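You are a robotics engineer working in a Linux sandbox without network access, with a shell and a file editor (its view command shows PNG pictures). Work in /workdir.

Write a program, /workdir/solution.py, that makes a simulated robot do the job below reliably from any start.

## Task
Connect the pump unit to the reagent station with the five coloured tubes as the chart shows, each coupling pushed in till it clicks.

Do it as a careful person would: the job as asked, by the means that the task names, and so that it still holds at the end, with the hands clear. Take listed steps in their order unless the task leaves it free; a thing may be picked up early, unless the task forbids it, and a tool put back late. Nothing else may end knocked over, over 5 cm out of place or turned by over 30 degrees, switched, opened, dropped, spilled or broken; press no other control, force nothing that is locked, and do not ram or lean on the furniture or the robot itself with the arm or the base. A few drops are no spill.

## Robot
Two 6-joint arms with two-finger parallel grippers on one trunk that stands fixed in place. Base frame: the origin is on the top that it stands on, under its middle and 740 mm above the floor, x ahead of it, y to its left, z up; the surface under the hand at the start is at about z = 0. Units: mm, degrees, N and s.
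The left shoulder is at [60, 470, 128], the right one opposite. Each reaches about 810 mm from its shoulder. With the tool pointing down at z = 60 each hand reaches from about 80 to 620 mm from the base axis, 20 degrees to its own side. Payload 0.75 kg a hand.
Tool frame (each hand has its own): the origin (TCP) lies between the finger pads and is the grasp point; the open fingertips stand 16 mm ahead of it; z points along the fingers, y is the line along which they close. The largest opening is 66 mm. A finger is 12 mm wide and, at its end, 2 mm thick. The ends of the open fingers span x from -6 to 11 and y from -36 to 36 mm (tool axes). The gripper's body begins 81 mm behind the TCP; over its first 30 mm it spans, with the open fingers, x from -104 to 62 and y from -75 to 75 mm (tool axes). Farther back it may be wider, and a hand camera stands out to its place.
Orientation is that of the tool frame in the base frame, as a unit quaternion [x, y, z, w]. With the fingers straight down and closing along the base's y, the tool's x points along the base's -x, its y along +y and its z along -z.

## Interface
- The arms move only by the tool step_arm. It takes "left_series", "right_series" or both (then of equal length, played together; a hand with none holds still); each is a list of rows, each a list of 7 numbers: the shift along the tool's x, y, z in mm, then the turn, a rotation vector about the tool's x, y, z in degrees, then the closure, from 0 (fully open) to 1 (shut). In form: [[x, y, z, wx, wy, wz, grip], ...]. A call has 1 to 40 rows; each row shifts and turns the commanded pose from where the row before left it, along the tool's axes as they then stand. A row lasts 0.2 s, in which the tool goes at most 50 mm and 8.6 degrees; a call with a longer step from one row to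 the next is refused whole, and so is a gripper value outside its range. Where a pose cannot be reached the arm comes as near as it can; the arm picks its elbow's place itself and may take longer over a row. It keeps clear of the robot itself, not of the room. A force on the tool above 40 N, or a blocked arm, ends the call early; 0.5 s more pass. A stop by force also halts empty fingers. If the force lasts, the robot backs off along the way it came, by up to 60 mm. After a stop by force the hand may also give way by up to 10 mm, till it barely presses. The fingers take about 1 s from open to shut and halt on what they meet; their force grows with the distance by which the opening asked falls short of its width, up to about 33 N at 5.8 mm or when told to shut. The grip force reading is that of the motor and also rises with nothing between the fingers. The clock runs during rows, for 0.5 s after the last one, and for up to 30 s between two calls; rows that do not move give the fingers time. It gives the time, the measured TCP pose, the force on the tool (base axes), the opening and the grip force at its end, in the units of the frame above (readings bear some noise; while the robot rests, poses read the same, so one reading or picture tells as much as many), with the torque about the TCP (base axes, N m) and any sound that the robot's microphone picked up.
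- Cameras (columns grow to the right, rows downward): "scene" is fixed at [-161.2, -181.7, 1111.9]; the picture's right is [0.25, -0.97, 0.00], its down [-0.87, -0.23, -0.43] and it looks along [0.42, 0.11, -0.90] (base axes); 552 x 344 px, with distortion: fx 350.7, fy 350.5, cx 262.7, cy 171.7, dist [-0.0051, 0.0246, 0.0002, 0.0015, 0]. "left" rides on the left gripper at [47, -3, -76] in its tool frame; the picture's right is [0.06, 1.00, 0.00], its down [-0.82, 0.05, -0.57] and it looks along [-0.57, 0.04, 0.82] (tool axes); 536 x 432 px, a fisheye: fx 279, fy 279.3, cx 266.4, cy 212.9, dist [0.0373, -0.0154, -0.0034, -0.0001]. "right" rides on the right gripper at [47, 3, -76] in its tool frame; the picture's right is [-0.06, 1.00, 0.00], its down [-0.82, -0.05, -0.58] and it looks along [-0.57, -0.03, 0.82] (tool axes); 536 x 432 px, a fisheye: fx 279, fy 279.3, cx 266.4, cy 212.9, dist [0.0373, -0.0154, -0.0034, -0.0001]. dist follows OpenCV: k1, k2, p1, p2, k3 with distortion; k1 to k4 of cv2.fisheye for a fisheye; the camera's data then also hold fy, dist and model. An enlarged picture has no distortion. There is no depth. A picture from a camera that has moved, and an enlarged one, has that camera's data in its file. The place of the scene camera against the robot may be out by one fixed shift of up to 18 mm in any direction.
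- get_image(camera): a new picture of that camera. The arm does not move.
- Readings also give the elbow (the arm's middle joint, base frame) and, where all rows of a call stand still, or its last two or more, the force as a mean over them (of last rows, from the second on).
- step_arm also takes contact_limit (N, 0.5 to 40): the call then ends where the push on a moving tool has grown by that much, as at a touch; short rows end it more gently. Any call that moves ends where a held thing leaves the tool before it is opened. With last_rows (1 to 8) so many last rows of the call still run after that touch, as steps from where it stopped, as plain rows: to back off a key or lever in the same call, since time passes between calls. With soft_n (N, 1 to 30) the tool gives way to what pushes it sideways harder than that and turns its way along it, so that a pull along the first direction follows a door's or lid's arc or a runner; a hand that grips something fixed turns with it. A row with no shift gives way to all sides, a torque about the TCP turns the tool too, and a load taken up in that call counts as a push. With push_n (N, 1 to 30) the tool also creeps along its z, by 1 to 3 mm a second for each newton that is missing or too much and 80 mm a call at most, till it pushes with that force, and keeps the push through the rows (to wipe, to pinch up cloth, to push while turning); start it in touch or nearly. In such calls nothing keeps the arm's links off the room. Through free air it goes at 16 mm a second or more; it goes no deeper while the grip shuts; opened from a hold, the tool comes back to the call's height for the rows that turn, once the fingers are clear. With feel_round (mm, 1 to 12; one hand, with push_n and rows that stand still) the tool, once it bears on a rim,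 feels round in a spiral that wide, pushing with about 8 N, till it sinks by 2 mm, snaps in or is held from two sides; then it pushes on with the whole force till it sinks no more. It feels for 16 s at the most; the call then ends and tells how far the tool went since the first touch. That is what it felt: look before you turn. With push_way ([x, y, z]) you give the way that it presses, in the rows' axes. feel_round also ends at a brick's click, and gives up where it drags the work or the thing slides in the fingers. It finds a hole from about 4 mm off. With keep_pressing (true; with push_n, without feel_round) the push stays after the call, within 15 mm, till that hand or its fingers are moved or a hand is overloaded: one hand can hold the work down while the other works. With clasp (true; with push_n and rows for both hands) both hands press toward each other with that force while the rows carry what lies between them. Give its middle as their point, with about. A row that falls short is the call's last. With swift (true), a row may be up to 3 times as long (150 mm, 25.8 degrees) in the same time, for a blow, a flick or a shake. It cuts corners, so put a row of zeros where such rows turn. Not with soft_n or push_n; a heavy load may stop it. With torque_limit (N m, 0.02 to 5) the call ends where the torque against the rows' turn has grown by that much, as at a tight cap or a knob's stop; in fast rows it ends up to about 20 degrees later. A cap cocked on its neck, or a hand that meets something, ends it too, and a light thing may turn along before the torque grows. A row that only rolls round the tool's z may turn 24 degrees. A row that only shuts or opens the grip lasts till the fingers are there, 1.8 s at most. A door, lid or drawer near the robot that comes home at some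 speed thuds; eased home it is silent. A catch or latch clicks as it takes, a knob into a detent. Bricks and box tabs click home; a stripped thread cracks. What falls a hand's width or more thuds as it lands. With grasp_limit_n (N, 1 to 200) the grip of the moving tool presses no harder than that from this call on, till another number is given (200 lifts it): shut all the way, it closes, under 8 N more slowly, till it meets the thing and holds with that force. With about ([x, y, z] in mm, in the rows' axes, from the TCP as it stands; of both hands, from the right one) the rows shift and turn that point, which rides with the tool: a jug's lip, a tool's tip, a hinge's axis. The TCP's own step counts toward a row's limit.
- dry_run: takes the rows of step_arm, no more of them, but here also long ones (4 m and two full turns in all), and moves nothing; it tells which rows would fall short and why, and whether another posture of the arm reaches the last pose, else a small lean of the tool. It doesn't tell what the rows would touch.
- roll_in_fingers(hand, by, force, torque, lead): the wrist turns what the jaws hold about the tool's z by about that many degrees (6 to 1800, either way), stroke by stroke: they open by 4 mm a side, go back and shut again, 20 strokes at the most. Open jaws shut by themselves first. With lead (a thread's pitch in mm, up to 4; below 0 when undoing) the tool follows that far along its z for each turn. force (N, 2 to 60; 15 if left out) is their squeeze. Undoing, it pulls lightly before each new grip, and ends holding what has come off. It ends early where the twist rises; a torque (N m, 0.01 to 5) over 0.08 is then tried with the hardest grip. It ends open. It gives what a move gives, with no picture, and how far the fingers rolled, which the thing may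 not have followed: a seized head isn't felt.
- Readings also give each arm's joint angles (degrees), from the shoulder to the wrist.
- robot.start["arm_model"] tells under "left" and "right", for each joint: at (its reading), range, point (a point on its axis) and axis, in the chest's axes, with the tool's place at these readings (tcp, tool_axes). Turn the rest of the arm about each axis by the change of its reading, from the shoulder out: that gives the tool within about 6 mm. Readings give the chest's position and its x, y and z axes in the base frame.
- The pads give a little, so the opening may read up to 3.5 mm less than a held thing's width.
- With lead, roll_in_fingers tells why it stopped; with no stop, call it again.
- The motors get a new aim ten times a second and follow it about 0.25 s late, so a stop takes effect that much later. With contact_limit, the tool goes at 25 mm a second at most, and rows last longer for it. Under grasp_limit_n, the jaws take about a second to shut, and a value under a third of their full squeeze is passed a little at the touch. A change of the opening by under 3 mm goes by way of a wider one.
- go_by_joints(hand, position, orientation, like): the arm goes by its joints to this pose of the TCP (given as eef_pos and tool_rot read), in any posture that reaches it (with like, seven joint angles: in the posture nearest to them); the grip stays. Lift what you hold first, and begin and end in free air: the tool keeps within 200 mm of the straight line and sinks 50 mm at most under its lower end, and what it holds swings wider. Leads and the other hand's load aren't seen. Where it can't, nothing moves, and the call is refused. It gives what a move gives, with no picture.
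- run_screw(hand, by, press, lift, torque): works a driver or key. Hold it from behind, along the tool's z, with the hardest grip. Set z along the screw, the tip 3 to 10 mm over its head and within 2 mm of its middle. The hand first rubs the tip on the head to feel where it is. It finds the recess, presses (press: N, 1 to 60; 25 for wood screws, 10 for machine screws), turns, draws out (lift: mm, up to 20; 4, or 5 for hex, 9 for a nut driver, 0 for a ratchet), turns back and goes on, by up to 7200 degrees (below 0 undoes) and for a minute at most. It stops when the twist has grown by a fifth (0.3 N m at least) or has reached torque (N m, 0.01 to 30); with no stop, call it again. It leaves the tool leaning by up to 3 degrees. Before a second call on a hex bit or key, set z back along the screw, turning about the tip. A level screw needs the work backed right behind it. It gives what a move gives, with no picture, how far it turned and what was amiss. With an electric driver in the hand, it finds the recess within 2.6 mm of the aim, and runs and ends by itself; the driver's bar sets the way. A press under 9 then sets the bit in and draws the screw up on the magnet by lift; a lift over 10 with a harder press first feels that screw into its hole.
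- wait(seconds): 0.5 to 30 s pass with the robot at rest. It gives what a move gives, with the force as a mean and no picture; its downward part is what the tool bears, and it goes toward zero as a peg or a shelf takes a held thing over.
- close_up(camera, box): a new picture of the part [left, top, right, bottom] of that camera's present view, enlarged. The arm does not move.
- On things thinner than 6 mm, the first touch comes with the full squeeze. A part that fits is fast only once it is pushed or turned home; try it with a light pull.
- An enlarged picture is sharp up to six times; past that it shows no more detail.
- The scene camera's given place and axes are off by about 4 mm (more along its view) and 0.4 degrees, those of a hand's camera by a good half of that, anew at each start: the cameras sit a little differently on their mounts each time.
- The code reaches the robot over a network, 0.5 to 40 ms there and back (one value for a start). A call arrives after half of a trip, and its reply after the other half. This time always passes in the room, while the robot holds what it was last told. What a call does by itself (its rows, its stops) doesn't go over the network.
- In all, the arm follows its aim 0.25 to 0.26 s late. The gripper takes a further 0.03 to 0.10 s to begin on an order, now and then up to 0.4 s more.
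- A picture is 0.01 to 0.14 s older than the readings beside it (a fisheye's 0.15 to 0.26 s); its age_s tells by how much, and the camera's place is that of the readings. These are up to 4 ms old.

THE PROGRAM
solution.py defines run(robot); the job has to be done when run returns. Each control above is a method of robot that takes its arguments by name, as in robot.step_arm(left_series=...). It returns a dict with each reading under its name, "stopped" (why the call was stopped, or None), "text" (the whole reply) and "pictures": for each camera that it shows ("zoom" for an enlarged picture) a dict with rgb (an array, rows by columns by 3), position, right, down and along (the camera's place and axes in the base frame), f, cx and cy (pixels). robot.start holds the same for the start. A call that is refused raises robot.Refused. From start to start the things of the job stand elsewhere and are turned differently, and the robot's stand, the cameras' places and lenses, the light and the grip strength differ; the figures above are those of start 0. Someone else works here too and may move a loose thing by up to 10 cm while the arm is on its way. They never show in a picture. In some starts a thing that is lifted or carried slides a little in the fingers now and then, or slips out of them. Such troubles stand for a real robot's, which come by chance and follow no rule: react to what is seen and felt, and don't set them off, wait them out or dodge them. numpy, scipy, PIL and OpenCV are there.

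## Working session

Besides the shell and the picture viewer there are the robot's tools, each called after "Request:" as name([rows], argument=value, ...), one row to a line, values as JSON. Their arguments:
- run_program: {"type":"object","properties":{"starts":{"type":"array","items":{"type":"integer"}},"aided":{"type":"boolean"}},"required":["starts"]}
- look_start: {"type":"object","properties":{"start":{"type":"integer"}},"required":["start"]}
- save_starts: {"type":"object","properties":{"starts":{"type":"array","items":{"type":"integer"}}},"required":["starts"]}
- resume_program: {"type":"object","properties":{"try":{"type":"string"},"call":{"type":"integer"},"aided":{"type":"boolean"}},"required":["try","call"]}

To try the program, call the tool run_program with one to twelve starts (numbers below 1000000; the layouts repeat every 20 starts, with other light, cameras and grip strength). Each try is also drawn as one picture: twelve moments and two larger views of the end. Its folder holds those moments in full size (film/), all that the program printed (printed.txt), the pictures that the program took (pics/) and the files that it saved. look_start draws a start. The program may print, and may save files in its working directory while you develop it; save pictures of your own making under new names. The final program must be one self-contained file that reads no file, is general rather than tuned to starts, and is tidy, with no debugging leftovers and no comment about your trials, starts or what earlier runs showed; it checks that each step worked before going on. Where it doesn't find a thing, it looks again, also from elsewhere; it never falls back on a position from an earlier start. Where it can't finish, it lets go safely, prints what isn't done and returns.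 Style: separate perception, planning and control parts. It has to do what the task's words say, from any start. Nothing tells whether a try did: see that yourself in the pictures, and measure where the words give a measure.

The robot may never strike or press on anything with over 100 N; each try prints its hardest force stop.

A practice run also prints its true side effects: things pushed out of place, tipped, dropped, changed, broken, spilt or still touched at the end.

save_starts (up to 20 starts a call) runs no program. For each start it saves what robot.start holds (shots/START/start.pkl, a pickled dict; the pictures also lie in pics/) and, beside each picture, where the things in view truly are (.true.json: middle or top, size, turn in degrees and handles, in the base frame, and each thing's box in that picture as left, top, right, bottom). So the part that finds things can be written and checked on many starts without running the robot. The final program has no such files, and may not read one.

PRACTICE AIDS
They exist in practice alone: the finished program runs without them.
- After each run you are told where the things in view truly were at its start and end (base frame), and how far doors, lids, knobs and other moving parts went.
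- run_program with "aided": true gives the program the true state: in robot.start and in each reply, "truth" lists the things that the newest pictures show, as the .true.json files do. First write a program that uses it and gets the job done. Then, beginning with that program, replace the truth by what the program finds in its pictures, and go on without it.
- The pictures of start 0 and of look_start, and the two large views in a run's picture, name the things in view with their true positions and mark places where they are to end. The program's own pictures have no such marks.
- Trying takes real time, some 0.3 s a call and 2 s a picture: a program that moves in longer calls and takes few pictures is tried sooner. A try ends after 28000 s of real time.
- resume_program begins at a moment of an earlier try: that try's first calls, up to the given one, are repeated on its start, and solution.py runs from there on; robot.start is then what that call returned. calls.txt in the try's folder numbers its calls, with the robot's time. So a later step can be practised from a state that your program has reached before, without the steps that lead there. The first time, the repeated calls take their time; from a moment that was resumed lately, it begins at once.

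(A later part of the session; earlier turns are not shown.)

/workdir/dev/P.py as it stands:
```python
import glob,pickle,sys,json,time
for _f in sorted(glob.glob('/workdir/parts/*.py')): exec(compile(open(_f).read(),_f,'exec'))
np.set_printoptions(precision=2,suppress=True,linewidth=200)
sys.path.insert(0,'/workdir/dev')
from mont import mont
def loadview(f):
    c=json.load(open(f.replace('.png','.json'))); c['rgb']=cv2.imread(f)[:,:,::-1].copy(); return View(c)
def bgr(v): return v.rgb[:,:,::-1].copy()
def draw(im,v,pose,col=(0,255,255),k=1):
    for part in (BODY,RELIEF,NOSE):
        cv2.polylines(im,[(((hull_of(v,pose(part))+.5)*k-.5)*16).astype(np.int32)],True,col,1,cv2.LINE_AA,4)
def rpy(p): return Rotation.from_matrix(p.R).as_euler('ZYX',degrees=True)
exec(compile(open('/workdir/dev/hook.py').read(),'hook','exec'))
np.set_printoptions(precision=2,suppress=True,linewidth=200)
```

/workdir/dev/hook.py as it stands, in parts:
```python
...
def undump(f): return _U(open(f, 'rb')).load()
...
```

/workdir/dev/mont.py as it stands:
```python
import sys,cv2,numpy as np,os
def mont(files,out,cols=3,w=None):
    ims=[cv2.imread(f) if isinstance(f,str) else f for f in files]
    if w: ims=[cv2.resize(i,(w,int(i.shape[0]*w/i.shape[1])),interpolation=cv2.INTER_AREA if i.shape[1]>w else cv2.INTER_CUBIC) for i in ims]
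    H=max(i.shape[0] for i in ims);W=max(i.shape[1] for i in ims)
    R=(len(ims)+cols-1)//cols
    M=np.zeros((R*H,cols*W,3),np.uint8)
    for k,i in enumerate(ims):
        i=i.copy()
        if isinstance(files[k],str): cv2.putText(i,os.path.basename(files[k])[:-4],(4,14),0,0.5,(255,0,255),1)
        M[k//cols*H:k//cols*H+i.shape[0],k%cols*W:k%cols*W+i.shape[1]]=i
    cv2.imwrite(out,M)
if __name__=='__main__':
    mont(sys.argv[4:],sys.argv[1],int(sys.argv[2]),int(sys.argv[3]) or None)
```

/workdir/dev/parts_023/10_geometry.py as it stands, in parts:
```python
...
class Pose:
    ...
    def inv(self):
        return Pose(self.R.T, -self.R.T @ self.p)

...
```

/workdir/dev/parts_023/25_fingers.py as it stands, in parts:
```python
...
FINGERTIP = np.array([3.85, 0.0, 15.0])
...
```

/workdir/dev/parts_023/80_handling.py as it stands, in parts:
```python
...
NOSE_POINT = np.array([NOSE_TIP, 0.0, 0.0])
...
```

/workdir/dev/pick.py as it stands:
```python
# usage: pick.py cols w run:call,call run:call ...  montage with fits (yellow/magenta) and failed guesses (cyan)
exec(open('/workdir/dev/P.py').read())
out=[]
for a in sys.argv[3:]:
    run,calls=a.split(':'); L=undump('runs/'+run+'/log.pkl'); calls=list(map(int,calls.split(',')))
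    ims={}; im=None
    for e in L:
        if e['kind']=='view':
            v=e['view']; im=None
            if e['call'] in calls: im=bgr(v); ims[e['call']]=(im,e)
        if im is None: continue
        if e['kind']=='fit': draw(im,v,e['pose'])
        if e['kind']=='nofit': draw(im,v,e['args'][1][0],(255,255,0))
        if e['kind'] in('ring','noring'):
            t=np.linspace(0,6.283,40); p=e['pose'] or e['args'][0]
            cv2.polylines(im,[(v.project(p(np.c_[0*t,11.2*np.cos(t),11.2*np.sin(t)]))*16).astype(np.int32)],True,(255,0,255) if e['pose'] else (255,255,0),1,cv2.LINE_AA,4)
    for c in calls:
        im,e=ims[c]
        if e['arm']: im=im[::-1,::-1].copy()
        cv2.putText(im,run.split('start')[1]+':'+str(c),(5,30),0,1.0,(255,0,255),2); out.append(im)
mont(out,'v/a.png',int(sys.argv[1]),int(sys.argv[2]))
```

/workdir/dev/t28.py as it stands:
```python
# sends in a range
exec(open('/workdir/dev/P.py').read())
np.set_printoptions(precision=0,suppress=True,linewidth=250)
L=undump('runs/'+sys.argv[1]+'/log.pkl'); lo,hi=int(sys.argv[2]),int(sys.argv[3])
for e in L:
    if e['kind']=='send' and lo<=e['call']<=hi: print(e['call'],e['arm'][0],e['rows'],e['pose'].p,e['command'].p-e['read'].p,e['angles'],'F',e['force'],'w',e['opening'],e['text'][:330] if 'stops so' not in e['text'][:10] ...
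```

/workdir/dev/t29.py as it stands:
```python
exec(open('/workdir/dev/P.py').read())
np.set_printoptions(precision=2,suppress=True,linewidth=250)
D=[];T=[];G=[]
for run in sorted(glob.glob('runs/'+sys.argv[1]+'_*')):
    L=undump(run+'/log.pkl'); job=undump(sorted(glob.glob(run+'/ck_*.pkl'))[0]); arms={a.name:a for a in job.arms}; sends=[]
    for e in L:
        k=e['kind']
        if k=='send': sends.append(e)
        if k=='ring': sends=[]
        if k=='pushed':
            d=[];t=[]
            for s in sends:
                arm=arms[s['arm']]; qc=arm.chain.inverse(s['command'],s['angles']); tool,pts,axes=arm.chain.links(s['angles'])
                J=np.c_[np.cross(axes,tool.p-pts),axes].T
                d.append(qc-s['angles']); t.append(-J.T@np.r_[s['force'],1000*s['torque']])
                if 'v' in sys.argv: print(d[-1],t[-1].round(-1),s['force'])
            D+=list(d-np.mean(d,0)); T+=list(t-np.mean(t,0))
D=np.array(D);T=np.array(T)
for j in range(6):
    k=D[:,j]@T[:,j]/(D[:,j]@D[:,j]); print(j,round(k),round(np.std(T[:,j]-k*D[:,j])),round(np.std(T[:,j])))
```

Request:
run_program(starts=[101,103,112,113,114,115,116,109,119])

```text
start 101: the program ran to its end; ended at 524 s after 384 calls; force stops 0; side effects: none; picture: runs/023_start101/film.png
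truly, at the start (base frame, mm): blue tube middle [365.0, 83.0, 3.0]; blue coupling middle [410.0, 367.0, 8.0], turned 66.0 degrees; blue coupling middle [309.0, -200.0, 8.0], turned 84.0 degrees; green tube middle [277.0, -31.0, 3.0]; green coupling middle [273.0, 257.0, 8.0], turned -61.0 degrees; green coupling middle [282.0, -319.0, 8.0], turned -69.0 degrees; red tube middle [417.0, 67.0, 3.0]; red coupling middle [460.0, 351.0, 8.0], turned -54.0 degrees; red coupling middle [373.0, -218.0, 8.0], turned -55.0 degrees; yellow tube middle [186.0, 119.0, 3.0]; yellow coupling middle [190.0, 407.0, 8.0], turned -65.0 degrees; yellow coupling middle [182.0, -169.0, 8.0], turned -108.0 degrees; black tube middle [343.0, -16.0, 4.0]; black coupling middle [371.0, 270.0, 8.0], turned 43.0 degrees; black coupling middle [331.0, -304.0, 8.0], turned 1.0 degrees
truly, at the end (base frame, mm): blue tube middle [308.0, 48.0, 25.0]; blue coupling middle [448.0, 160.0, 60.0], turned -27.0 degrees; blue coupling middle [448.0, -52.0, 60.0], turned 95.0 degrees; green tube middle [331.0, 80.0, 35.0]; green coupling middle [448.0, 268.0, 60.0], turned -51.0 degrees; green coupling middle [448.0, -106.0, 60.0], turned -31.0 degrees; red tube middle [307.0, -58.0, 26.0]; red coupling middle [448.0, 52.0, 60.0], turned -35.0 degrees; red coupling middle [448.0, -160.0, 60.0], turned -95.0 degrees; yellow tube middle [348.0, -1.0, 43.0]; yellow coupling middle [448.0, 214.0, 60.0], turned 0.0 degrees; yellow coupling middle [448.0, -214.0, 60.0], turned -74.0 degrees; black tube middle [334.0, -81.0, 27.0]; black coupling middle [448.0, 106.0, 60.0], turned -90.0 degrees; black coupling middle [447.0, -268.0, 60.0], turned -61.0 degrees
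open: []

start 103: the program ran to its end; ended at 522 s after 381 calls; force stops 0; side effects: none; picture: runs/023_start103/film.png
truly, at the start (base frame, mm): blue tube middle [389.0, 86.0, 3.0]; blue coupling middle [364.0, 373.0, 8.0], turned -77.0 degrees; blue coupling middle [435.0, -196.0, 8.0], turned 109.0 degrees; green tube middle [277.0, 24.0, 3.0]; green coupling middle [279.0, 313.0, 8.0], turned -62.0 degrees; green coupling middle [274.0, -263.0, 8.0], turned -70.0 degrees; red tube middle [427.0, -68.0, 4.0]; red coupling middle [445.0, 217.0, 8.0], turned -147.0 degrees; red coupling middle [385.0, -352.0, 8.0], turned 36.0 degrees; yellow tube middle [233.0, -79.0, 3.0]; yellow coupling middle [231.0, 210.0, 8.0], turned -64.0 degrees; yellow coupling middle [235.0, -366.0, 8.0], turned -107.0 degrees; black tube middle [309.0, -26.0, 3.0]; black coupling middle [311.0, 262.0, 8.0], turned -62.0 degrees; black coupling middle [308.0, -314.0, 8.0], turned -70.0 degrees
truly, at the end (base frame, mm): blue tube middle [319.0, 13.0, 27.0]; blue coupling middle [448.0, 160.0, 60.0], turned -14.0 degrees; blue coupling middle [448.0, -52.0, 60.0], turned -80.0 degrees; green tube middle [340.0, 63.0, 30.0]; green coupling middle [447.0, 268.0, 60.0], turned -79.0 degrees; green coupling middle [448.0, -106.0, 60.0], turned -81.0 degrees; red tube middle [313.0, -21.0, 29.0]; red coupling middle [448.0, 52.0, 60.0], turned -41.0 degrees; red coupling middle [448.0, -160.0, 60.0], turned 133.0 degrees; yellow tube middle [348.0, 0.0, 42.0]; yellow coupling middle [448.0, 214.0, 60.0], turned -138.0 degrees; yellow coupling middle [447.0, -214.0, 60.0], turned -83.0 degrees; black tube middle [337.0, -70.0, 25.0]; black coupling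 middle [448.0, 106.0, 60.0], turned -50.0 degrees; black coupling middle [447.0, -268.0, 60.0], turned -75.0 degrees
Trouble with the blue coupling for the station: it is not to be seen where it lay
open: []

start 112: the program ran to its end; ended at 723 s after 450 calls; force stops 0; side effects: none; picture: runs/023_start112/film.png
truly, at the start (base frame, mm): blue tube middle [169.0, 21.0, 4.0]; blue coupling middle [177.0, 307.0, 8.0], turned 173.0 degrees; blue coupling middle [154.0, -266.0, 8.0], turned 152.0 degrees; green tube middle [179.0, -55.0, 4.0]; green coupling middle [227.0, 225.0, 9.0], turned -115.0 degrees; green coupling middle [171.0, -343.0, 8.0], turned 119.0 degrees; red tube middle [302.0, -66.0, 3.0]; red coupling middle [311.0, 221.0, 8.0], turned -37.0 degrees; red coupling middle [305.0, -354.0, 8.0], turned 3.0 degrees; yellow tube middle [68.0, 2.0, 3.0]; yellow coupling middle [91.0, 289.0, 8.0], turned -69.0 degrees; yellow coupling middle [45.0, -285.0, 8.0], turned -112.0 degrees; black tube middle [280.0, -133.0, 4.0]; black coupling middle [336.0, 149.0, 8.0], turned 0.0 degrees; black coupling middle [237.0, -418.0, 8.0], turned 153.0 degrees
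truly, at the end (base frame, mm): blue tube middle [207.0, 3.0, 25.0]; blue coupling middle [347.0, 110.0, 60.0], turned 59.0 degrees; blue coupling middle [347.0, -102.0, 60.0], turned -104.0 degrees; green tube middle [235.0, 30.0, 28.0]; green coupling middle [348.0, 218.0, 60.0], turned 27.0 degrees; green coupling middle [348.0, -156.0, 60.0], turned 24.0 degrees; red tube middle [283.0, -91.0, 33.0]; red coupling middle [348.0, 2.0, 60.0], turned 92.0 degrees; red coupling middle [347.0, -210.0, 60.0], turned -89.0 degrees; yellow tube middle [247.0, -49.0, 43.0]; yellow coupling middle [347.0, 164.0, 60.0], turned 88.0 degrees; yellow coupling middle [348.0, -264.0, 60.0], turned 43.0 degrees; black tube middle [272.0, -119.0, 16.0]; black coupling middle [337.0, 152.0, 8.0], turned -4.0 degrees; black coupling middle [347.0, -318.0, 60.0], turned 95.0 degrees
Trouble with the black coupling for the pump: it was not found
Trouble with the black coupling for the pump: it was not found
Trouble with the black coupling for the pump: it was not found
Trouble with the black coupling for the pump: it was not found
Trouble with the black coupling for the pump: it was not found
Trouble with the black coupling for the pump: it was not found
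open: ['the black coupling for the pump']

start 113: the program ran to its end; ended at 637 s after 494 calls; force stops 0; side effects: none; picture: runs/023_start113/film.png
truly, at the start (base frame, mm): blue tube middle [416.0, -83.0, 3.0]; blue coupling middle [400.0, 204.0, 8.0], turned 95.0 degrees; blue coupling middle [446.0, -370.0, 8.0], turned 105.0 degrees; green tube middle [340.0, -91.0, 3.0]; green coupling middle [328.0, 197.0, 8.0], turned -11.0 degrees; green coupling middle [338.0, -378.0, 8.0], turned -32.0 degrees; red tube middle [374.0, 29.0, 3.0]; red coupling middle [359.0, 317.0, 8.0], turned 27.0 degrees; red coupling middle [386.0, -259.0, 8.0], turned 79.0 degrees; yellow tube middle [206.0, 97.0, 3.0]; yellow coupling middle [218.0, 385.0, 8.0], turned -67.0 degrees; yellow coupling middle [194.0, -191.0, 8.0], turned -109.0 degrees; black tube middle [304.0, 39.0, 3.0]; black coupling middle [288.0, 326.0, 8.0], turned -11.0 degrees; black coupling middle [310.0, -249.0, 8.0], turned 47.0 degrees
truly, at the end (base frame, mm): blue tube middle [331.0, 17.0, 46.0]; blue coupling middle [448.0, 160.0, 60.0], turned -54.0 degrees; blue coupling middle [442.0, -53.0, 59.0], turned 104.0 degrees; green tube middle [341.0, 59.0, 36.0]; green coupling middle [447.0, 268.0, 60.0], turned -69.0 degrees; green coupling middle [448.0, -106.0, 60.0], turned -101.0 degrees; red tube middle [312.0, -85.0, 27.0]; red coupling middle [447.0, 52.0, 60.0], turned -104.0 degrees; red coupling middle [448.0, -160.0, 60.0], turned -112.0 degrees; yellow tube middle [343.0, 3.0, 41.0]; yellow coupling middle [448.0, 214.0, 60.0], turned -85.0 degrees; yellow coupling middle [448.0, -213.0, 60.0], turned -83.0 degrees; black tube middle [337.0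, -66.0, 42.0]; black coupling middle [447.0, 106.0, 60.0], turned 140.0 degrees; black coupling middle [448.0, -268.0, 60.0], turned -89.0 degrees
Trouble with the blue coupling for the station: stopped in row 2 (right hand): the arm was blocked; the commanded pose is now the measured one
Trouble with the blue coupling for the station: it is not to be seen where it lay
Trouble with the blue coupling for the station: it was not found
Trouble with the blue coupling for the station: it was not found
Trouble with the blue coupling for the station: it was not found
Trouble with the blue coupling for the station: it was not found
open: ['the blue coupling for the station']

start 114: the program ran to its end; ended at 545 s after 375 calls; force stops 0; side effects: none; picture: runs/023_start114/film.png
truly, at the start (base frame, mm): blue tube middle [268.0, 48.0, 3.0]; blue coupling middle [268.0, 336.0, 8.0], turned 92.0 degrees; blue coupling middle [251.0, -239.0, 8.0], turned 55.0 degrees; green tube middle [93.0, 69.0, 3.0]; green coupling middle [94.0, 357.0, 8.0], turned -62.0 degrees; green coupling middle [92.0, -219.0, 8.0], turned -70.0 degrees; red tube middle [307.0, -38.0, 3.0]; red coupling middle [327.0, 250.0, 8.0], turned 59.0 degrees; red coupling middle [278.0, -324.0, 8.0], turned 12.0 degrees; yellow tube middle [158.0, -154.0, 3.0]; yellow coupling middle [131.0, 133.0, 8.0], turned -59.0 degrees; yellow coupling middle [185.0, -441.0, 8.0], turned -102.0 degrees; black tube middle [209.0, 54.0, 3.0]; black coupling middle [228.0, 341.0, 8.0], turned -65.0 degrees; black coupling middle [190.0, -233.0, 8.0], turned -73.0 degrees
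truly, at the end (base frame, mm): blue tube middle [212.0, -21.0, 26.0]; blue coupling middle [348.0, 110.0, 60.0], turned -32.0 degrees; blue coupling middle [347.0, -102.0, 60.0], turned -112.0 degrees; green tube middle [231.0, 28.0, 36.0]; green coupling middle [347.0, 218.0, 60.0], turned 62.0 degrees; green coupling middle [348.0, -156.0, 60.0], turned 79.0 degrees; red tube middle [211.0, -74.0, 26.0]; red coupling middle [347.0, 2.0, 60.0], turned -6.0 degrees; red coupling middle [347.0, -210.0, 60.0], turned -124.0 degrees; yellow tube middle [247.0, -51.0, 42.0]; yellow coupling middle [348.0, 164.0, 60.0], turned -15.0 degrees; yellow coupling middle [348.0, -264.0, 60.0], turned -154.0 degrees; black tube middle [231.0, -130.0, 35.0]; black coupling middle [348.0, 56.0, 60.0], turned -54.0 degrees; black coupling middle [348.0, -318.0, 60.0], turned 18.0 degrees
open: []

start 115: the program ran to its end; ended at 543 s after 403 calls; force stops 0; side effects: none; picture: runs/023_start115/film.png
truly, at the start (base frame, mm): blue tube middle [295.0, 33.0, 3.0]; blue coupling middle [242.0, 316.0, 8.0], turned -83.0 degrees; blue coupling middle [351.0, -249.0, 8.0], turned -22.0 degrees; green tube middle [300.0, -166.0, 4.0]; green coupling middle [346.0, 114.0, 8.0], turned 90.0 degrees; green coupling middle [279.0, -444.0, 8.0], turned -156.0 degrees; red tube middle [404.0, -18.0, 4.0]; red coupling middle [385.0, 269.0, 8.0], turned 11.0 degrees; red coupling middle [418.0, -306.0, 8.0], turned -109.0 degrees; yellow tube middle [224.0, -122.0, 3.0]; yellow coupling middle [211.0, 166.0, 8.0], turned -62.0 degrees; yellow coupling middle [237.0, -410.0, 8.0], turned -102.0 degrees; black tube middle [414.0, -128.0, 3.0]; black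 coupling middle [446.0, 156.0, 8.0], turned -54.0 degrees; black coupling middle [363.0, -411.0, 8.0], turned -124.0 degrees
truly, at the end (base frame, mm): blue tube middle [312.0, 8.0, 26.0]; blue coupling middle [448.0, 110.0, 60.0], turned 83.0 degrees; blue coupling middle [448.0, -102.0, 60.0], turned -98.0 degrees; green tube middle [331.0, 29.0, 34.0]; green coupling middle [448.0, 218.0, 60.0], turned -19.0 degrees; green coupling middle [447.0, -156.0, 60.0], turned -110.0 degrees; red tube middle [323.0, -53.0, 31.0]; red coupling middle [448.0, 2.0, 60.0], turned -64.0 degrees; red coupling middle [447.0, -210.0, 60.0], turned -101.0 degrees; yellow tube middle [348.0, -50.0, 44.0]; yellow coupling middle [448.0, 164.0, 60.0], turned -95.0 degrees; yellow coupling middle [448.0, -264.0, 60.0], turned 105.0 degrees; black tube middle [334.0, -111.0, 35.0]; black coupling middle [448.0, 56.0, 60.0], turned -18.0 degrees; black coupling middle [447.0, -318.0, 60.0], turned -108.0 degrees
Trouble with the blue coupling for the station: it is no longer where the fingers are coming down
open: []

start 116: the program ran to its end; ended at 533 s after 369 calls; force stops 0; side effects: none; picture: runs/023_start116/film.png
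truly, at the start (base frame, mm): blue tube middle [267.0, 27.0, 3.0]; blue coupling middle [277.0, 315.0, 8.0], turned -91.0 degrees; blue coupling middle [257.0, -261.0, 8.0], turned -99.0 degrees; green tube middle [220.0, 32.0, 4.0]; green coupling middle [241.0, 315.0, 8.0], turned -130.0 degrees; green coupling middle [172.0, -250.0, 8.0], turned -43.0 degrees; red tube middle [325.0, -130.0, 4.0]; red coupling middle [304.0, 156.0, 8.0], turned 167.0 degrees; red coupling middle [377.0, -406.0, 9.0], turned 50.0 degrees; yellow tube middle [143.0, -54.0, 3.0]; yellow coupling middle [152.0, 234.0, 8.0], turned -66.0 degrees; yellow coupling middle [133.0, -342.0, 8.0], turned -109.0 degrees; black tube middle [203.0, -106.0, 3.0]; black coupling middle [192.0, 180.0, 8.0], turned 103.0 degrees; black coupling middle [187.0, -393.0, 8.0], turned -99.0 degrees
truly, at the end (base frame, mm): blue tube middle [218.0, -35.0, 28.0]; blue coupling middle [347.0, 110.0, 60.0], turned 89.0 degrees; blue coupling middle [347.0, -102.0, 60.0], turned -82.0 degrees; green tube middle [242.0, 13.0, 27.0]; green coupling middle [348.0, 218.0, 60.0], turned -11.0 degrees; green coupling middle [348.0, -156.0, 60.0], turned -57.0 degrees; red tube middle [211.0, -83.0, 27.0]; red coupling middle [348.0, 2.0, 60.0], turned -50.0 degrees; red coupling middle [347.0, -210.0, 60.0], turned 105.0 degrees; yellow tube middle [248.0, -49.0, 42.0]; yellow coupling middle [347.0, 164.0, 60.0], turned -171.0 degrees; yellow coupling middle [347.0, -264.0, 60.0], turned 64.0 degrees; black tube middle [237.0, -116.0, 26.0]; black coupling middle [348.0, 56.0, 60.0], turned -86.0 degrees; black coupling middle [348.0, -318.0, 60.0], turned -91.0 degrees
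open: []

start 109: the program ran to its end; ended at 693 s after 430 calls; force stops 0; side effects: none; picture: runs/023_start109/film.png
truly, at the start (base frame, mm): blue tube middle [268.0, 58.0, 5.0]; blue coupling middle [296.0, 344.0, 8.0], turned -6.0 degrees; blue coupling middle [190.0, -216.0, 8.0], turned 155.0 degrees; green tube middle [218.0, -135.0, 4.0]; green coupling middle [229.0, 152.0, 8.0], turned 29.0 degrees; green coupling middle [229.0, -422.0, 8.0], turned -87.0 degrees; red tube middle [208.0, 64.0, 4.0]; red coupling middle [157.0, 347.0, 8.0], turned 134.0 degrees; red coupling middle [265.0, -218.0, 9.0], turned -75.0 degrees; yellow tube middle [70.0, -12.0, 3.0]; yellow coupling middle [114.0, 271.0, 8.0], turned 69.0 degrees; yellow coupling middle [33.0, -297.0, 8.0], turned -34.0 degrees; black tube middle [92.0, 60.0, 4.0]; black coupling middle [13.0, 336.0, 8.0], turned -47.0 degrees; black coupling middle [146.0, -222.0, 8.0], turned -56.0 degrees
truly, at the end (base frame, mm): blue tube middle [225.0, -67.0, 30.0]; blue coupling middle [298.0, 110.0, 60.0], turned -90.0 degrees; blue coupling middle [298.0, -102.0, 60.0], turned -77.0 degrees; green tube middle [188.0, 27.0, 28.0]; green coupling middle [296.0, 218.0, 60.0], turned -21.0 degrees; green coupling middle [297.0, -156.0, 60.0], turned 95.0 degrees; red tube middle [181.0, -73.0, 34.0]; red coupling middle [298.0, 2.0, 60.0], turned -82.0 degrees; red coupling middle [298.0, -210.0, 60.0], turned 130.0 degrees; yellow tube middle [194.0, -48.0, 37.0]; yellow coupling middle [298.0, 163.0, 60.0], turned 25.0 degrees; yellow coupling middle [296.0, -263.0, 60.0], turned -120.0 degrees; black tube middle [186.0, -134.0, 32.0]; black coupling middle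 [298.0, 56.0, 60.0], turned -85.0 degrees; black coupling middle [297.0, -318.0, 60.0], turned 166.0 degrees
open: []

start 119: the program ran to its end; ended at 573 s after 399 calls; force stops 0; side effects: none; picture: runs/023_start119/film.png
truly, at the start (base frame, mm): blue tube middle [325.0, -150.0, 3.0]; blue coupling middle [337.0, 138.0, 8.0], turned -93.0 degrees; blue coupling middle [312.0, -438.0, 8.0], turned -102.0 degrees; green tube middle [152.0, 53.0, 3.0]; green coupling middle [152.0, 341.0, 8.0], turned -62.0 degrees; green coupling middle [153.0, -235.0, 8.0], turned -69.0 degrees; red tube middle [296.0, -67.0, 3.0]; red coupling middle [305.0, 221.0, 8.0], turned -49.0 degrees; red coupling middle [286.0, -355.0, 8.0], turned -50.0 degrees; yellow tube middle [59.0, 12.0, 3.0]; yellow coupling middle [39.0, 299.0, 8.0], turned -60.0 degrees; yellow coupling middle [79.0, -275.0, 8.0], turned -103.0 degrees; black tube middle [221.0, -103.0, 3.0]; black coupling middle [204.0, 185.0, 8.0], turned -58.0 degrees; black coupling middle [238.0, -391.0, 8.0], turned -66.0 degrees
truly, at the end (base frame, mm): blue tube middle [229.0, -41.0, 31.0]; blue coupling middle [347.0, 110.0, 60.0], turned -17.0 degrees; blue coupling middle [348.0, -102.0, 60.0], turned -138.0 degrees; green tube middle [238.0, 37.0, 35.0]; green coupling middle [348.0, 218.0, 60.0], turned 72.0 degrees; green coupling middle [348.0, -156.0, 60.0], turned 99.0 degrees; red tube middle [219.0, -70.0, 24.0]; red coupling middle [348.0, 2.0, 60.0], turned -60.0 degrees; red coupling middle [348.0, -210.0, 60.0], turned -90.0 degrees; yellow tube middle [245.0, -49.0, 36.0]; yellow coupling middle [346.0, 164.0, 60.0], turned -22.0 degrees; yellow coupling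 middle [347.0, -264.0, 60.0], turned 121.0 degrees; black tube middle [234.0, -122.0, 32.0]; black coupling middle [347.0, 56.0, 60.0], turned 74.0 degrees; black coupling middle [348.0, -318.0, 60.0], turned -101.0 degrees
open: []
```

```bash
cd /workdir; python3 dev/story.py runs/023_start112 | cut -c1-200; python3 dev/story.py runs/023_start113 | cut -c1-200; python3 dev/story.py runs/023_start109 v | cut -c1-260 | grep -A1 -E "l green|r yellow"; python3 dev/t29.py 023
```

```text
#39 l red [308 220 83] -> [308 217 9 / 81 1 -4] (15, -30, 1, 24, -1) shift w14.6
#53 l red [260 182 82] -> [259 186 9 / 90 -0 -0] (38, 0, 0, 34, -1) D w14.8 | *14.6 ok
#84 r red [291 -416 -108] -> [290 -413 7 / -109 -1 1] (30, 10, 0, 34, -1) D w14.9 | *12.8 ok
#118 l green [222 225 65] -> [223 224 9 / 64 3 -0] (38, 0, 0, 34, -1) D w14.6 | *13.8 ok
#149 r black [228 -421 -99] -> [226 -419 5 / -100 -1 1] (38, 0, 0, 34, -1) D w14.9 | *12.8 ok
#178 l blue [173 307 94] -> [174 305 8 / 93 0 -0] (38, 0, 0, 34, -1) D w14.9 | *13.0 ok
#207 r green [162 -265 -94] -> [163 -263 8 / -94 -0 1] (38, -10, 0, 34, -1) D w14.9 | *13.2 ok
#239 r blue [132 -340 -113] -> [132 -338 8 / -113 0 1] (38, -10, 0, 34, -1) D w14.8 | *12.5 ok
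#268 l yellow [86 290 85] -> [88 289 9 / 85 0 -1] (38, 10, 0, 34, -1) D w15.1 | *13.1 ok
#318 r yellow [34 -265 -104] -> [36 -263 7 / -104 0 0] (30, -20, 0, 24, -1) D w14.8 | *12.6 ok

#39 l blue [402 207 91] -> [397 205 11 / 91 -0 -1] (0, -20, 0, 34, -1) shift w15.0
#52 l blue [358 144 71] -> [355 149 12 / 82 0 -1] (38, 0, 0, 34, -1) D w14.8 | *13.8 ok
#84 r blue [445 -327 -73] -> [441 -324 7 / -72 -1 0] (30, 20, 0, 24, -1) D w15.0 |  !109 stopped in row 2 (right hand): the arm was blocked; the commanded pose is now th
#119 r blue [458 -47 2] nofit@121
#131 r red [389 -258 -87] -> [386 -257 8 / -87 -1 0] (38, 10, 0, 34, -1) D w14.8 | *13.9 ok
#162 l red [368 322 82] -> [364 318 10 / 82 -0 -0] (38, 0, 0, 34, -1) D w15.1 | *15.2 ok
#194 r green [344 -347 -76] -> [341 -345 8 / -76 0 -0] (38, 0, 0, 34, -1) D w15.1 |  miss-0.1 | *14.7 ok
#235 l green [326 205 60] -> [322 204 11 / 60 0 -0] (38, 0, 0, 34, -1) D w14.7 | *13.6 ok
#265 l black [288 331 93] -> [285 329 9 / 91 -1 1] (38, 0, 0, 34, -1) D w15.1 | *14.5 ok
#300 r black [280 -270 -65] -> [278 -269 6 / -64 -2 -0] (38, 0, 0, 34, -1) D w15.0 | *14.2 ok
#330 l yellow [217 391 88] -> [215 386 10 / 87 1 -0] (38, 0, 0, 34, -1) D w15.0 | *13.7 ok
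#360 r yellow [195 -223 -87] -> [194 -221 11 / -86 1 -0] (38, 0, 0, 34, -1) D w15.3 | *13.1 ok
#148 l green [198 215 76] -> [197 215 9 / 75 3 0] (38, 0, 0, 34, -1) D w15.0 | 
     held [ 2.9  0.6 13.7] [-179.5  -39.3  179.5] [ 1.4 -0.2 -0.4] [4.7 0.  0.3] [8.4 0.1 0.5] [12.6  0.2  0.5]*12.6 [12.4 -0.2  0.5] [12.4 -0.1  0.5] ok
--
#312 r yellow [25 -283 -95] -> [14 -277 6 / -110 1 1] (38, 0, 1, 34, -1) shift w14.8
#327 r yellow [174 -280 -10] -> [164 -282 9 / -57 0 90] (38, 0, 0, 34, -1) D w14.9 | 
     held [ 3.9 -0.1 14.6] [ 179.3  -38.3 -179.3] [-1.1  0.3 -1.8] [-0.9  0.9 -2.3] miss-0.9 | 
0 1262 407 1934
1 1625 994 1114
2 3406 682 1899
3 988 265 861
4 1120 482 544
5 56 39 42
```

```bash
cd /workdir && python3 dev/t28.py 023_start113 100 112;  python3 dev/story.py runs/023_start113 84-112 v; python3 dev/story.py runs/023_start109 327-400 v | cut -c1-260;  python3 - <<'E'
exec(open('/workdir/dev/P.py').read())
L=undump('runs/023_start112/log.pkl')
print([(e['call'],e['arm']) for e in L if e['kind']=='view' and (e['call']<40 or 290<e['call']<322)])
print([(c,a,None if p is None else p.p.round()) for c,a,_,p in [e for e in L if e['kind']=='job'][0]['ends']])
E
```

```text
100 r 2 [420. -51.  80.] [ 3.  0. 22.] [ 57.  32.  77. -27.  57.  72.] F [ 4.  7. -1.] w 15.0 
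101 r 2 [421. -51.  84.] [ 5.  3. 24.] [ 57.  31.  77. -27.  58.  71.] F [-1.  1. -2.] w 15.0 
102 r 2 [421. -50.  85.] [4. 1. 8.] [ 57.  31.  77. -27.  57.  72.] F [-2. -4.  1.] w 15.0 
103 r 2 [422. -51.  84.] [4. 1. 8.] [ 57.  31.  77. -27.  57.  72.] F [-2. -2.  1.] w 15.0 
104 r 3 [425. -51.  82.] [ 6.  1. 11.] [ 56.  32.  76. -26.  58.  71.] F [-7. -9.  2.] w 15.0 
105 r 2 [430. -53.  84.] [15. -5. 16.] [ 56.  32.  75. -26.  58.  70.] F [-7. -4. -2.] w 14.9 
106 r 2 [432. -53.  85.] [ 32. -17.  20.] [ 56.  32.  75. -26.  58.  70.] F [-15.  -7.  -2.] w 15.2 
107 r 2 [433. -53.  85.] [ 46. -29.  20.] [ 55.  33.  75. -26.  58.  69.] F [-19.  -5.  -1.] w 15.2 
108 r 2 [434. -53.  86.] [ 59. -41.  23.] [ 55.  33.  75. -26.  58.  69.] F [-23.  -4.   2.] w 15.2 
109 r 2 [443. -54.  88.] [0. 0. 0.] [ 55.  33.  74. -27.  57.  69.] F [ 2. -0. -5.] w 15.2 
110 r 3 [441. -55.  88.] [2. 1. 1.] [ 55.  33.  74. -27.  58.  69.] F [ 1. -1. -1.] w 32.0 
112 r 4 [424. -55. 137.] [ 2.  4. 26.] [ 56.  28.  73. -25.  64.  67.] F [ 1.  0. -3.] w 32.0 

#84 r blue [445 -327 -73] -> [441 -324 7 / -72 -1 0] (30, 20, 0, 24, -1) D w15.0 | 
     held [ 4.9 -0.4 20.9] [-178.6  -29.8  174.5] [ 0.9  0.3 -1. ] [ 6.4 -1.6  1.5] [ 8.3 -1.5  2.7] [ 9.1 -1.2  2.8] [10.5 -1.4  3.3] [19.5 -2.2  6.6] !109 stopped in row 2 (right hand): the arm was blocked; the commanded pose is now th [17.6 -3.3  5.8] [ 0.6 -3.8 55. ]

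#327 r yellow [174 -280 -10] -> [164 -282 9 / -57 0 90] (38, 0, 0, 34, -1) D w14.9 | 
     held [ 3.9 -0.1 14.6] [ 179.3  -38.3 -179.3] [-1.1  0.3 -1.8] [-0.9  0.9 -2.3] miss-0.9 | 
     held [ 4.1  0.2 14.5] [ 179.1  -38.4 -179.3] [ 2.1 -0.1 -0.8] [ 5.   0.6 -0.1] [8.8 0.3 0. ] [12.7  0.6 -0.2]*12.7 [12.6  0.8 -0.3] [12.7  0.7 -0.4] ok
#370 l black [69 77 126] -> [69 76 9 / 126 1 3] (38, 20, 1, 24, -1) shift w15.2
#385 l black [82 89 125] -> [82 94 8 / 123 6 1] (38, 10, 1, 34, -1) shift w14.9
#400 l black [186 115 -7]
[(5, None), (6, None), (7, None), (8, None), (9, None), (10, None), (12, 'left'), (14, 'left'), (16, 'left'), (18, 'left'), (21, 'right'), (23, 'right'), (25, 'right'), (27, 'right'), (30, 'left'), (33, 'right'), (36, 'left'), (38, 'left'), (294, None), (295, None), (296, None), (297, None), (298, None), (299, None), (301, 'left'), (303, 'left'), (305, 'left'), (307, 'left'), (309, 'left'), (313, None), (314, None), (315, None), (316, None), (317, None), (318, None), (320, 'right')]
[('green', 'left', array([222., 225.,   8.])), ('green', 'right', array([ 162., -345.,    8.])), ('yellow', 'left', array([ 86., 290.,   8.])), ('yellow', 'right', array([  36., -286.,    8.])), ('blue', 'left', array([173., 307.,   8.])), ('blue', 'right', array([ 146., -267.,    8.])), ('black', 'left', None), ('black', 'right', array([ 228., -421.,    8.])), ('red', 'left', array([308., 220.,   8.])), ('red', 'right', array([ 298., -357.,    8.]))]
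```

```bash
cd /workdir && cat > dev/t30.py <<'E'
# pushes: fingertip place on the coupling against force needed and drift
exec(open('/workdir/dev/P.py').read())
np.set_printoptions(precision=1,suppress=True,linewidth=250)
R=[]
for b in sys.argv[1:]:
  for run in sorted(glob.glob('runs/'+b+'_*')):
    L=undump(run+'/log.pkl'); push=None; sends=[]
    for e in L:
        k=e['kind']
        if k=='chosen': g=e['grasp']
        if k=='send': sends.append(e)
        if k=='push': push=e; sends=[]
        if k=='pushed':
            d=np.array([(push['port'].inv()@s['pose']@push['held'])(NOSE_POINT) for s in sends])
            if d[:,0].max()>4.5:
                n=len(sends)-2; tip=push['held'].inv()(FINGERTIP)
                R.append([e['ok'],n-1,tip[0],tip[2],g[0],abs(g[1]),*d[1,1:],*d[n-1,1:],-sends[n-1]['force'][0],push['port'].p[1]*(1 if sends[0]['arm']=='left' else -1),d[n-1,0]])
R=np.array(R); print(len(R),'ok',R[:,0].sum(),'presses',np.bincount(R[:,1].astype(int)))
print('cols: ok presses tipx tipz pitch roll y1 z1 yN zN F porty depth')
for lo,hi in ((-9,-2),(-2,-1),(-1,0),(0,1),(1,2),(2,9)):
    m=(R[:,3]>=lo)&(R[:,3]<hi)
    if m.any(): print(lo,hi,m.sum(),R[m].mean(0))
print(R[R[:,1]>=5])
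E
python3 dev/t30.py 023; python3 dev/t30.py 017 018 | head -8; python3 dev/pick.py 3 620 023_start112:9,10,12,30,301,303
```

```text
88 ok 88.0 presses [ 0  0  0 43 43  2]
cols: ok presses tipx tipz pitch roll y1 z1 yN zN F porty depth
-9 -2 36 [  1.    3.6  -0.3  -2.5  36.4   6.9  -0.1  -0.   -0.3   0.2  16.4 185.4  13.6]
-2 -1 25 [  1.    3.5  -0.7  -1.7  37.7   1.2   0.    0.2  -0.1   0.4  16.8 152.8  13.7]
-1 0 20 [  1.    3.4  -0.6  -0.7  37.6   0.   -0.    0.   -0.    0.3  15.4 143.2  13.2]
0 1 1 [  1.    4.   -1.2   0.5  38.    0.   -0.6  -0.3  -0.4   0.7  20.7 213.6  13.1]
1 2 5 [  1.    3.6  -1.5   1.5  34.8  16.   -0.1  -0.6   0.   -0.4  17.3 116.4  13.4]
2 9 1 [  1.    4.   -7.    2.3  38.    0.   -0.2   0.2  -0.3   1.8  18.5 163.   13.8]
[[  1.    5.   -0.3  -2.8  38.    0.   -0.1  -0.   -0.6   1.1  22.4 270.8  13.6]
 [  1.    5.   -1.5  -2.6  38.   10.   -0.4  -0.1  -0.7   0.5  21.9 208.7  13.7]]
133 ok 130.0 presses [ 0  0  0 79 44 10]
cols: ok presses tipx tipz pitch roll y1 z1 yN zN F porty depth
-9 -2 37 [  1.    3.3  -0.2  -2.6  36.7   4.6  -0.   -0.1  -0.1   0.3  15.1 179.4  13.6]
-2 -1 51 [  1.    3.6  -0.9  -1.5  37.7   2.    0.    0.1  -0.    0.7  16.  150.8  13.5]
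-1 0 21 [  1.    3.7  -0.5  -0.6  38.    1.9   0.1  -0.    0.1   0.8  16.8 138.6  13.6]
0 1 10 [  1.    3.4  -1.5   0.5  36.4   8.   -0.    0.3   0.    1.2  16.9 177.2  13.2]
1 2 4 [  1.    3.2  -1.    1.5  36.   10.   -0.2   0.2  -0.2   0.5  15.5 131.3  13.1]
2 9 9 [  1.    3.4  -1.4   2.9  36.2  17.8   0.1   0.2   0.1   1.3  17.5 189.4  13.2]
```

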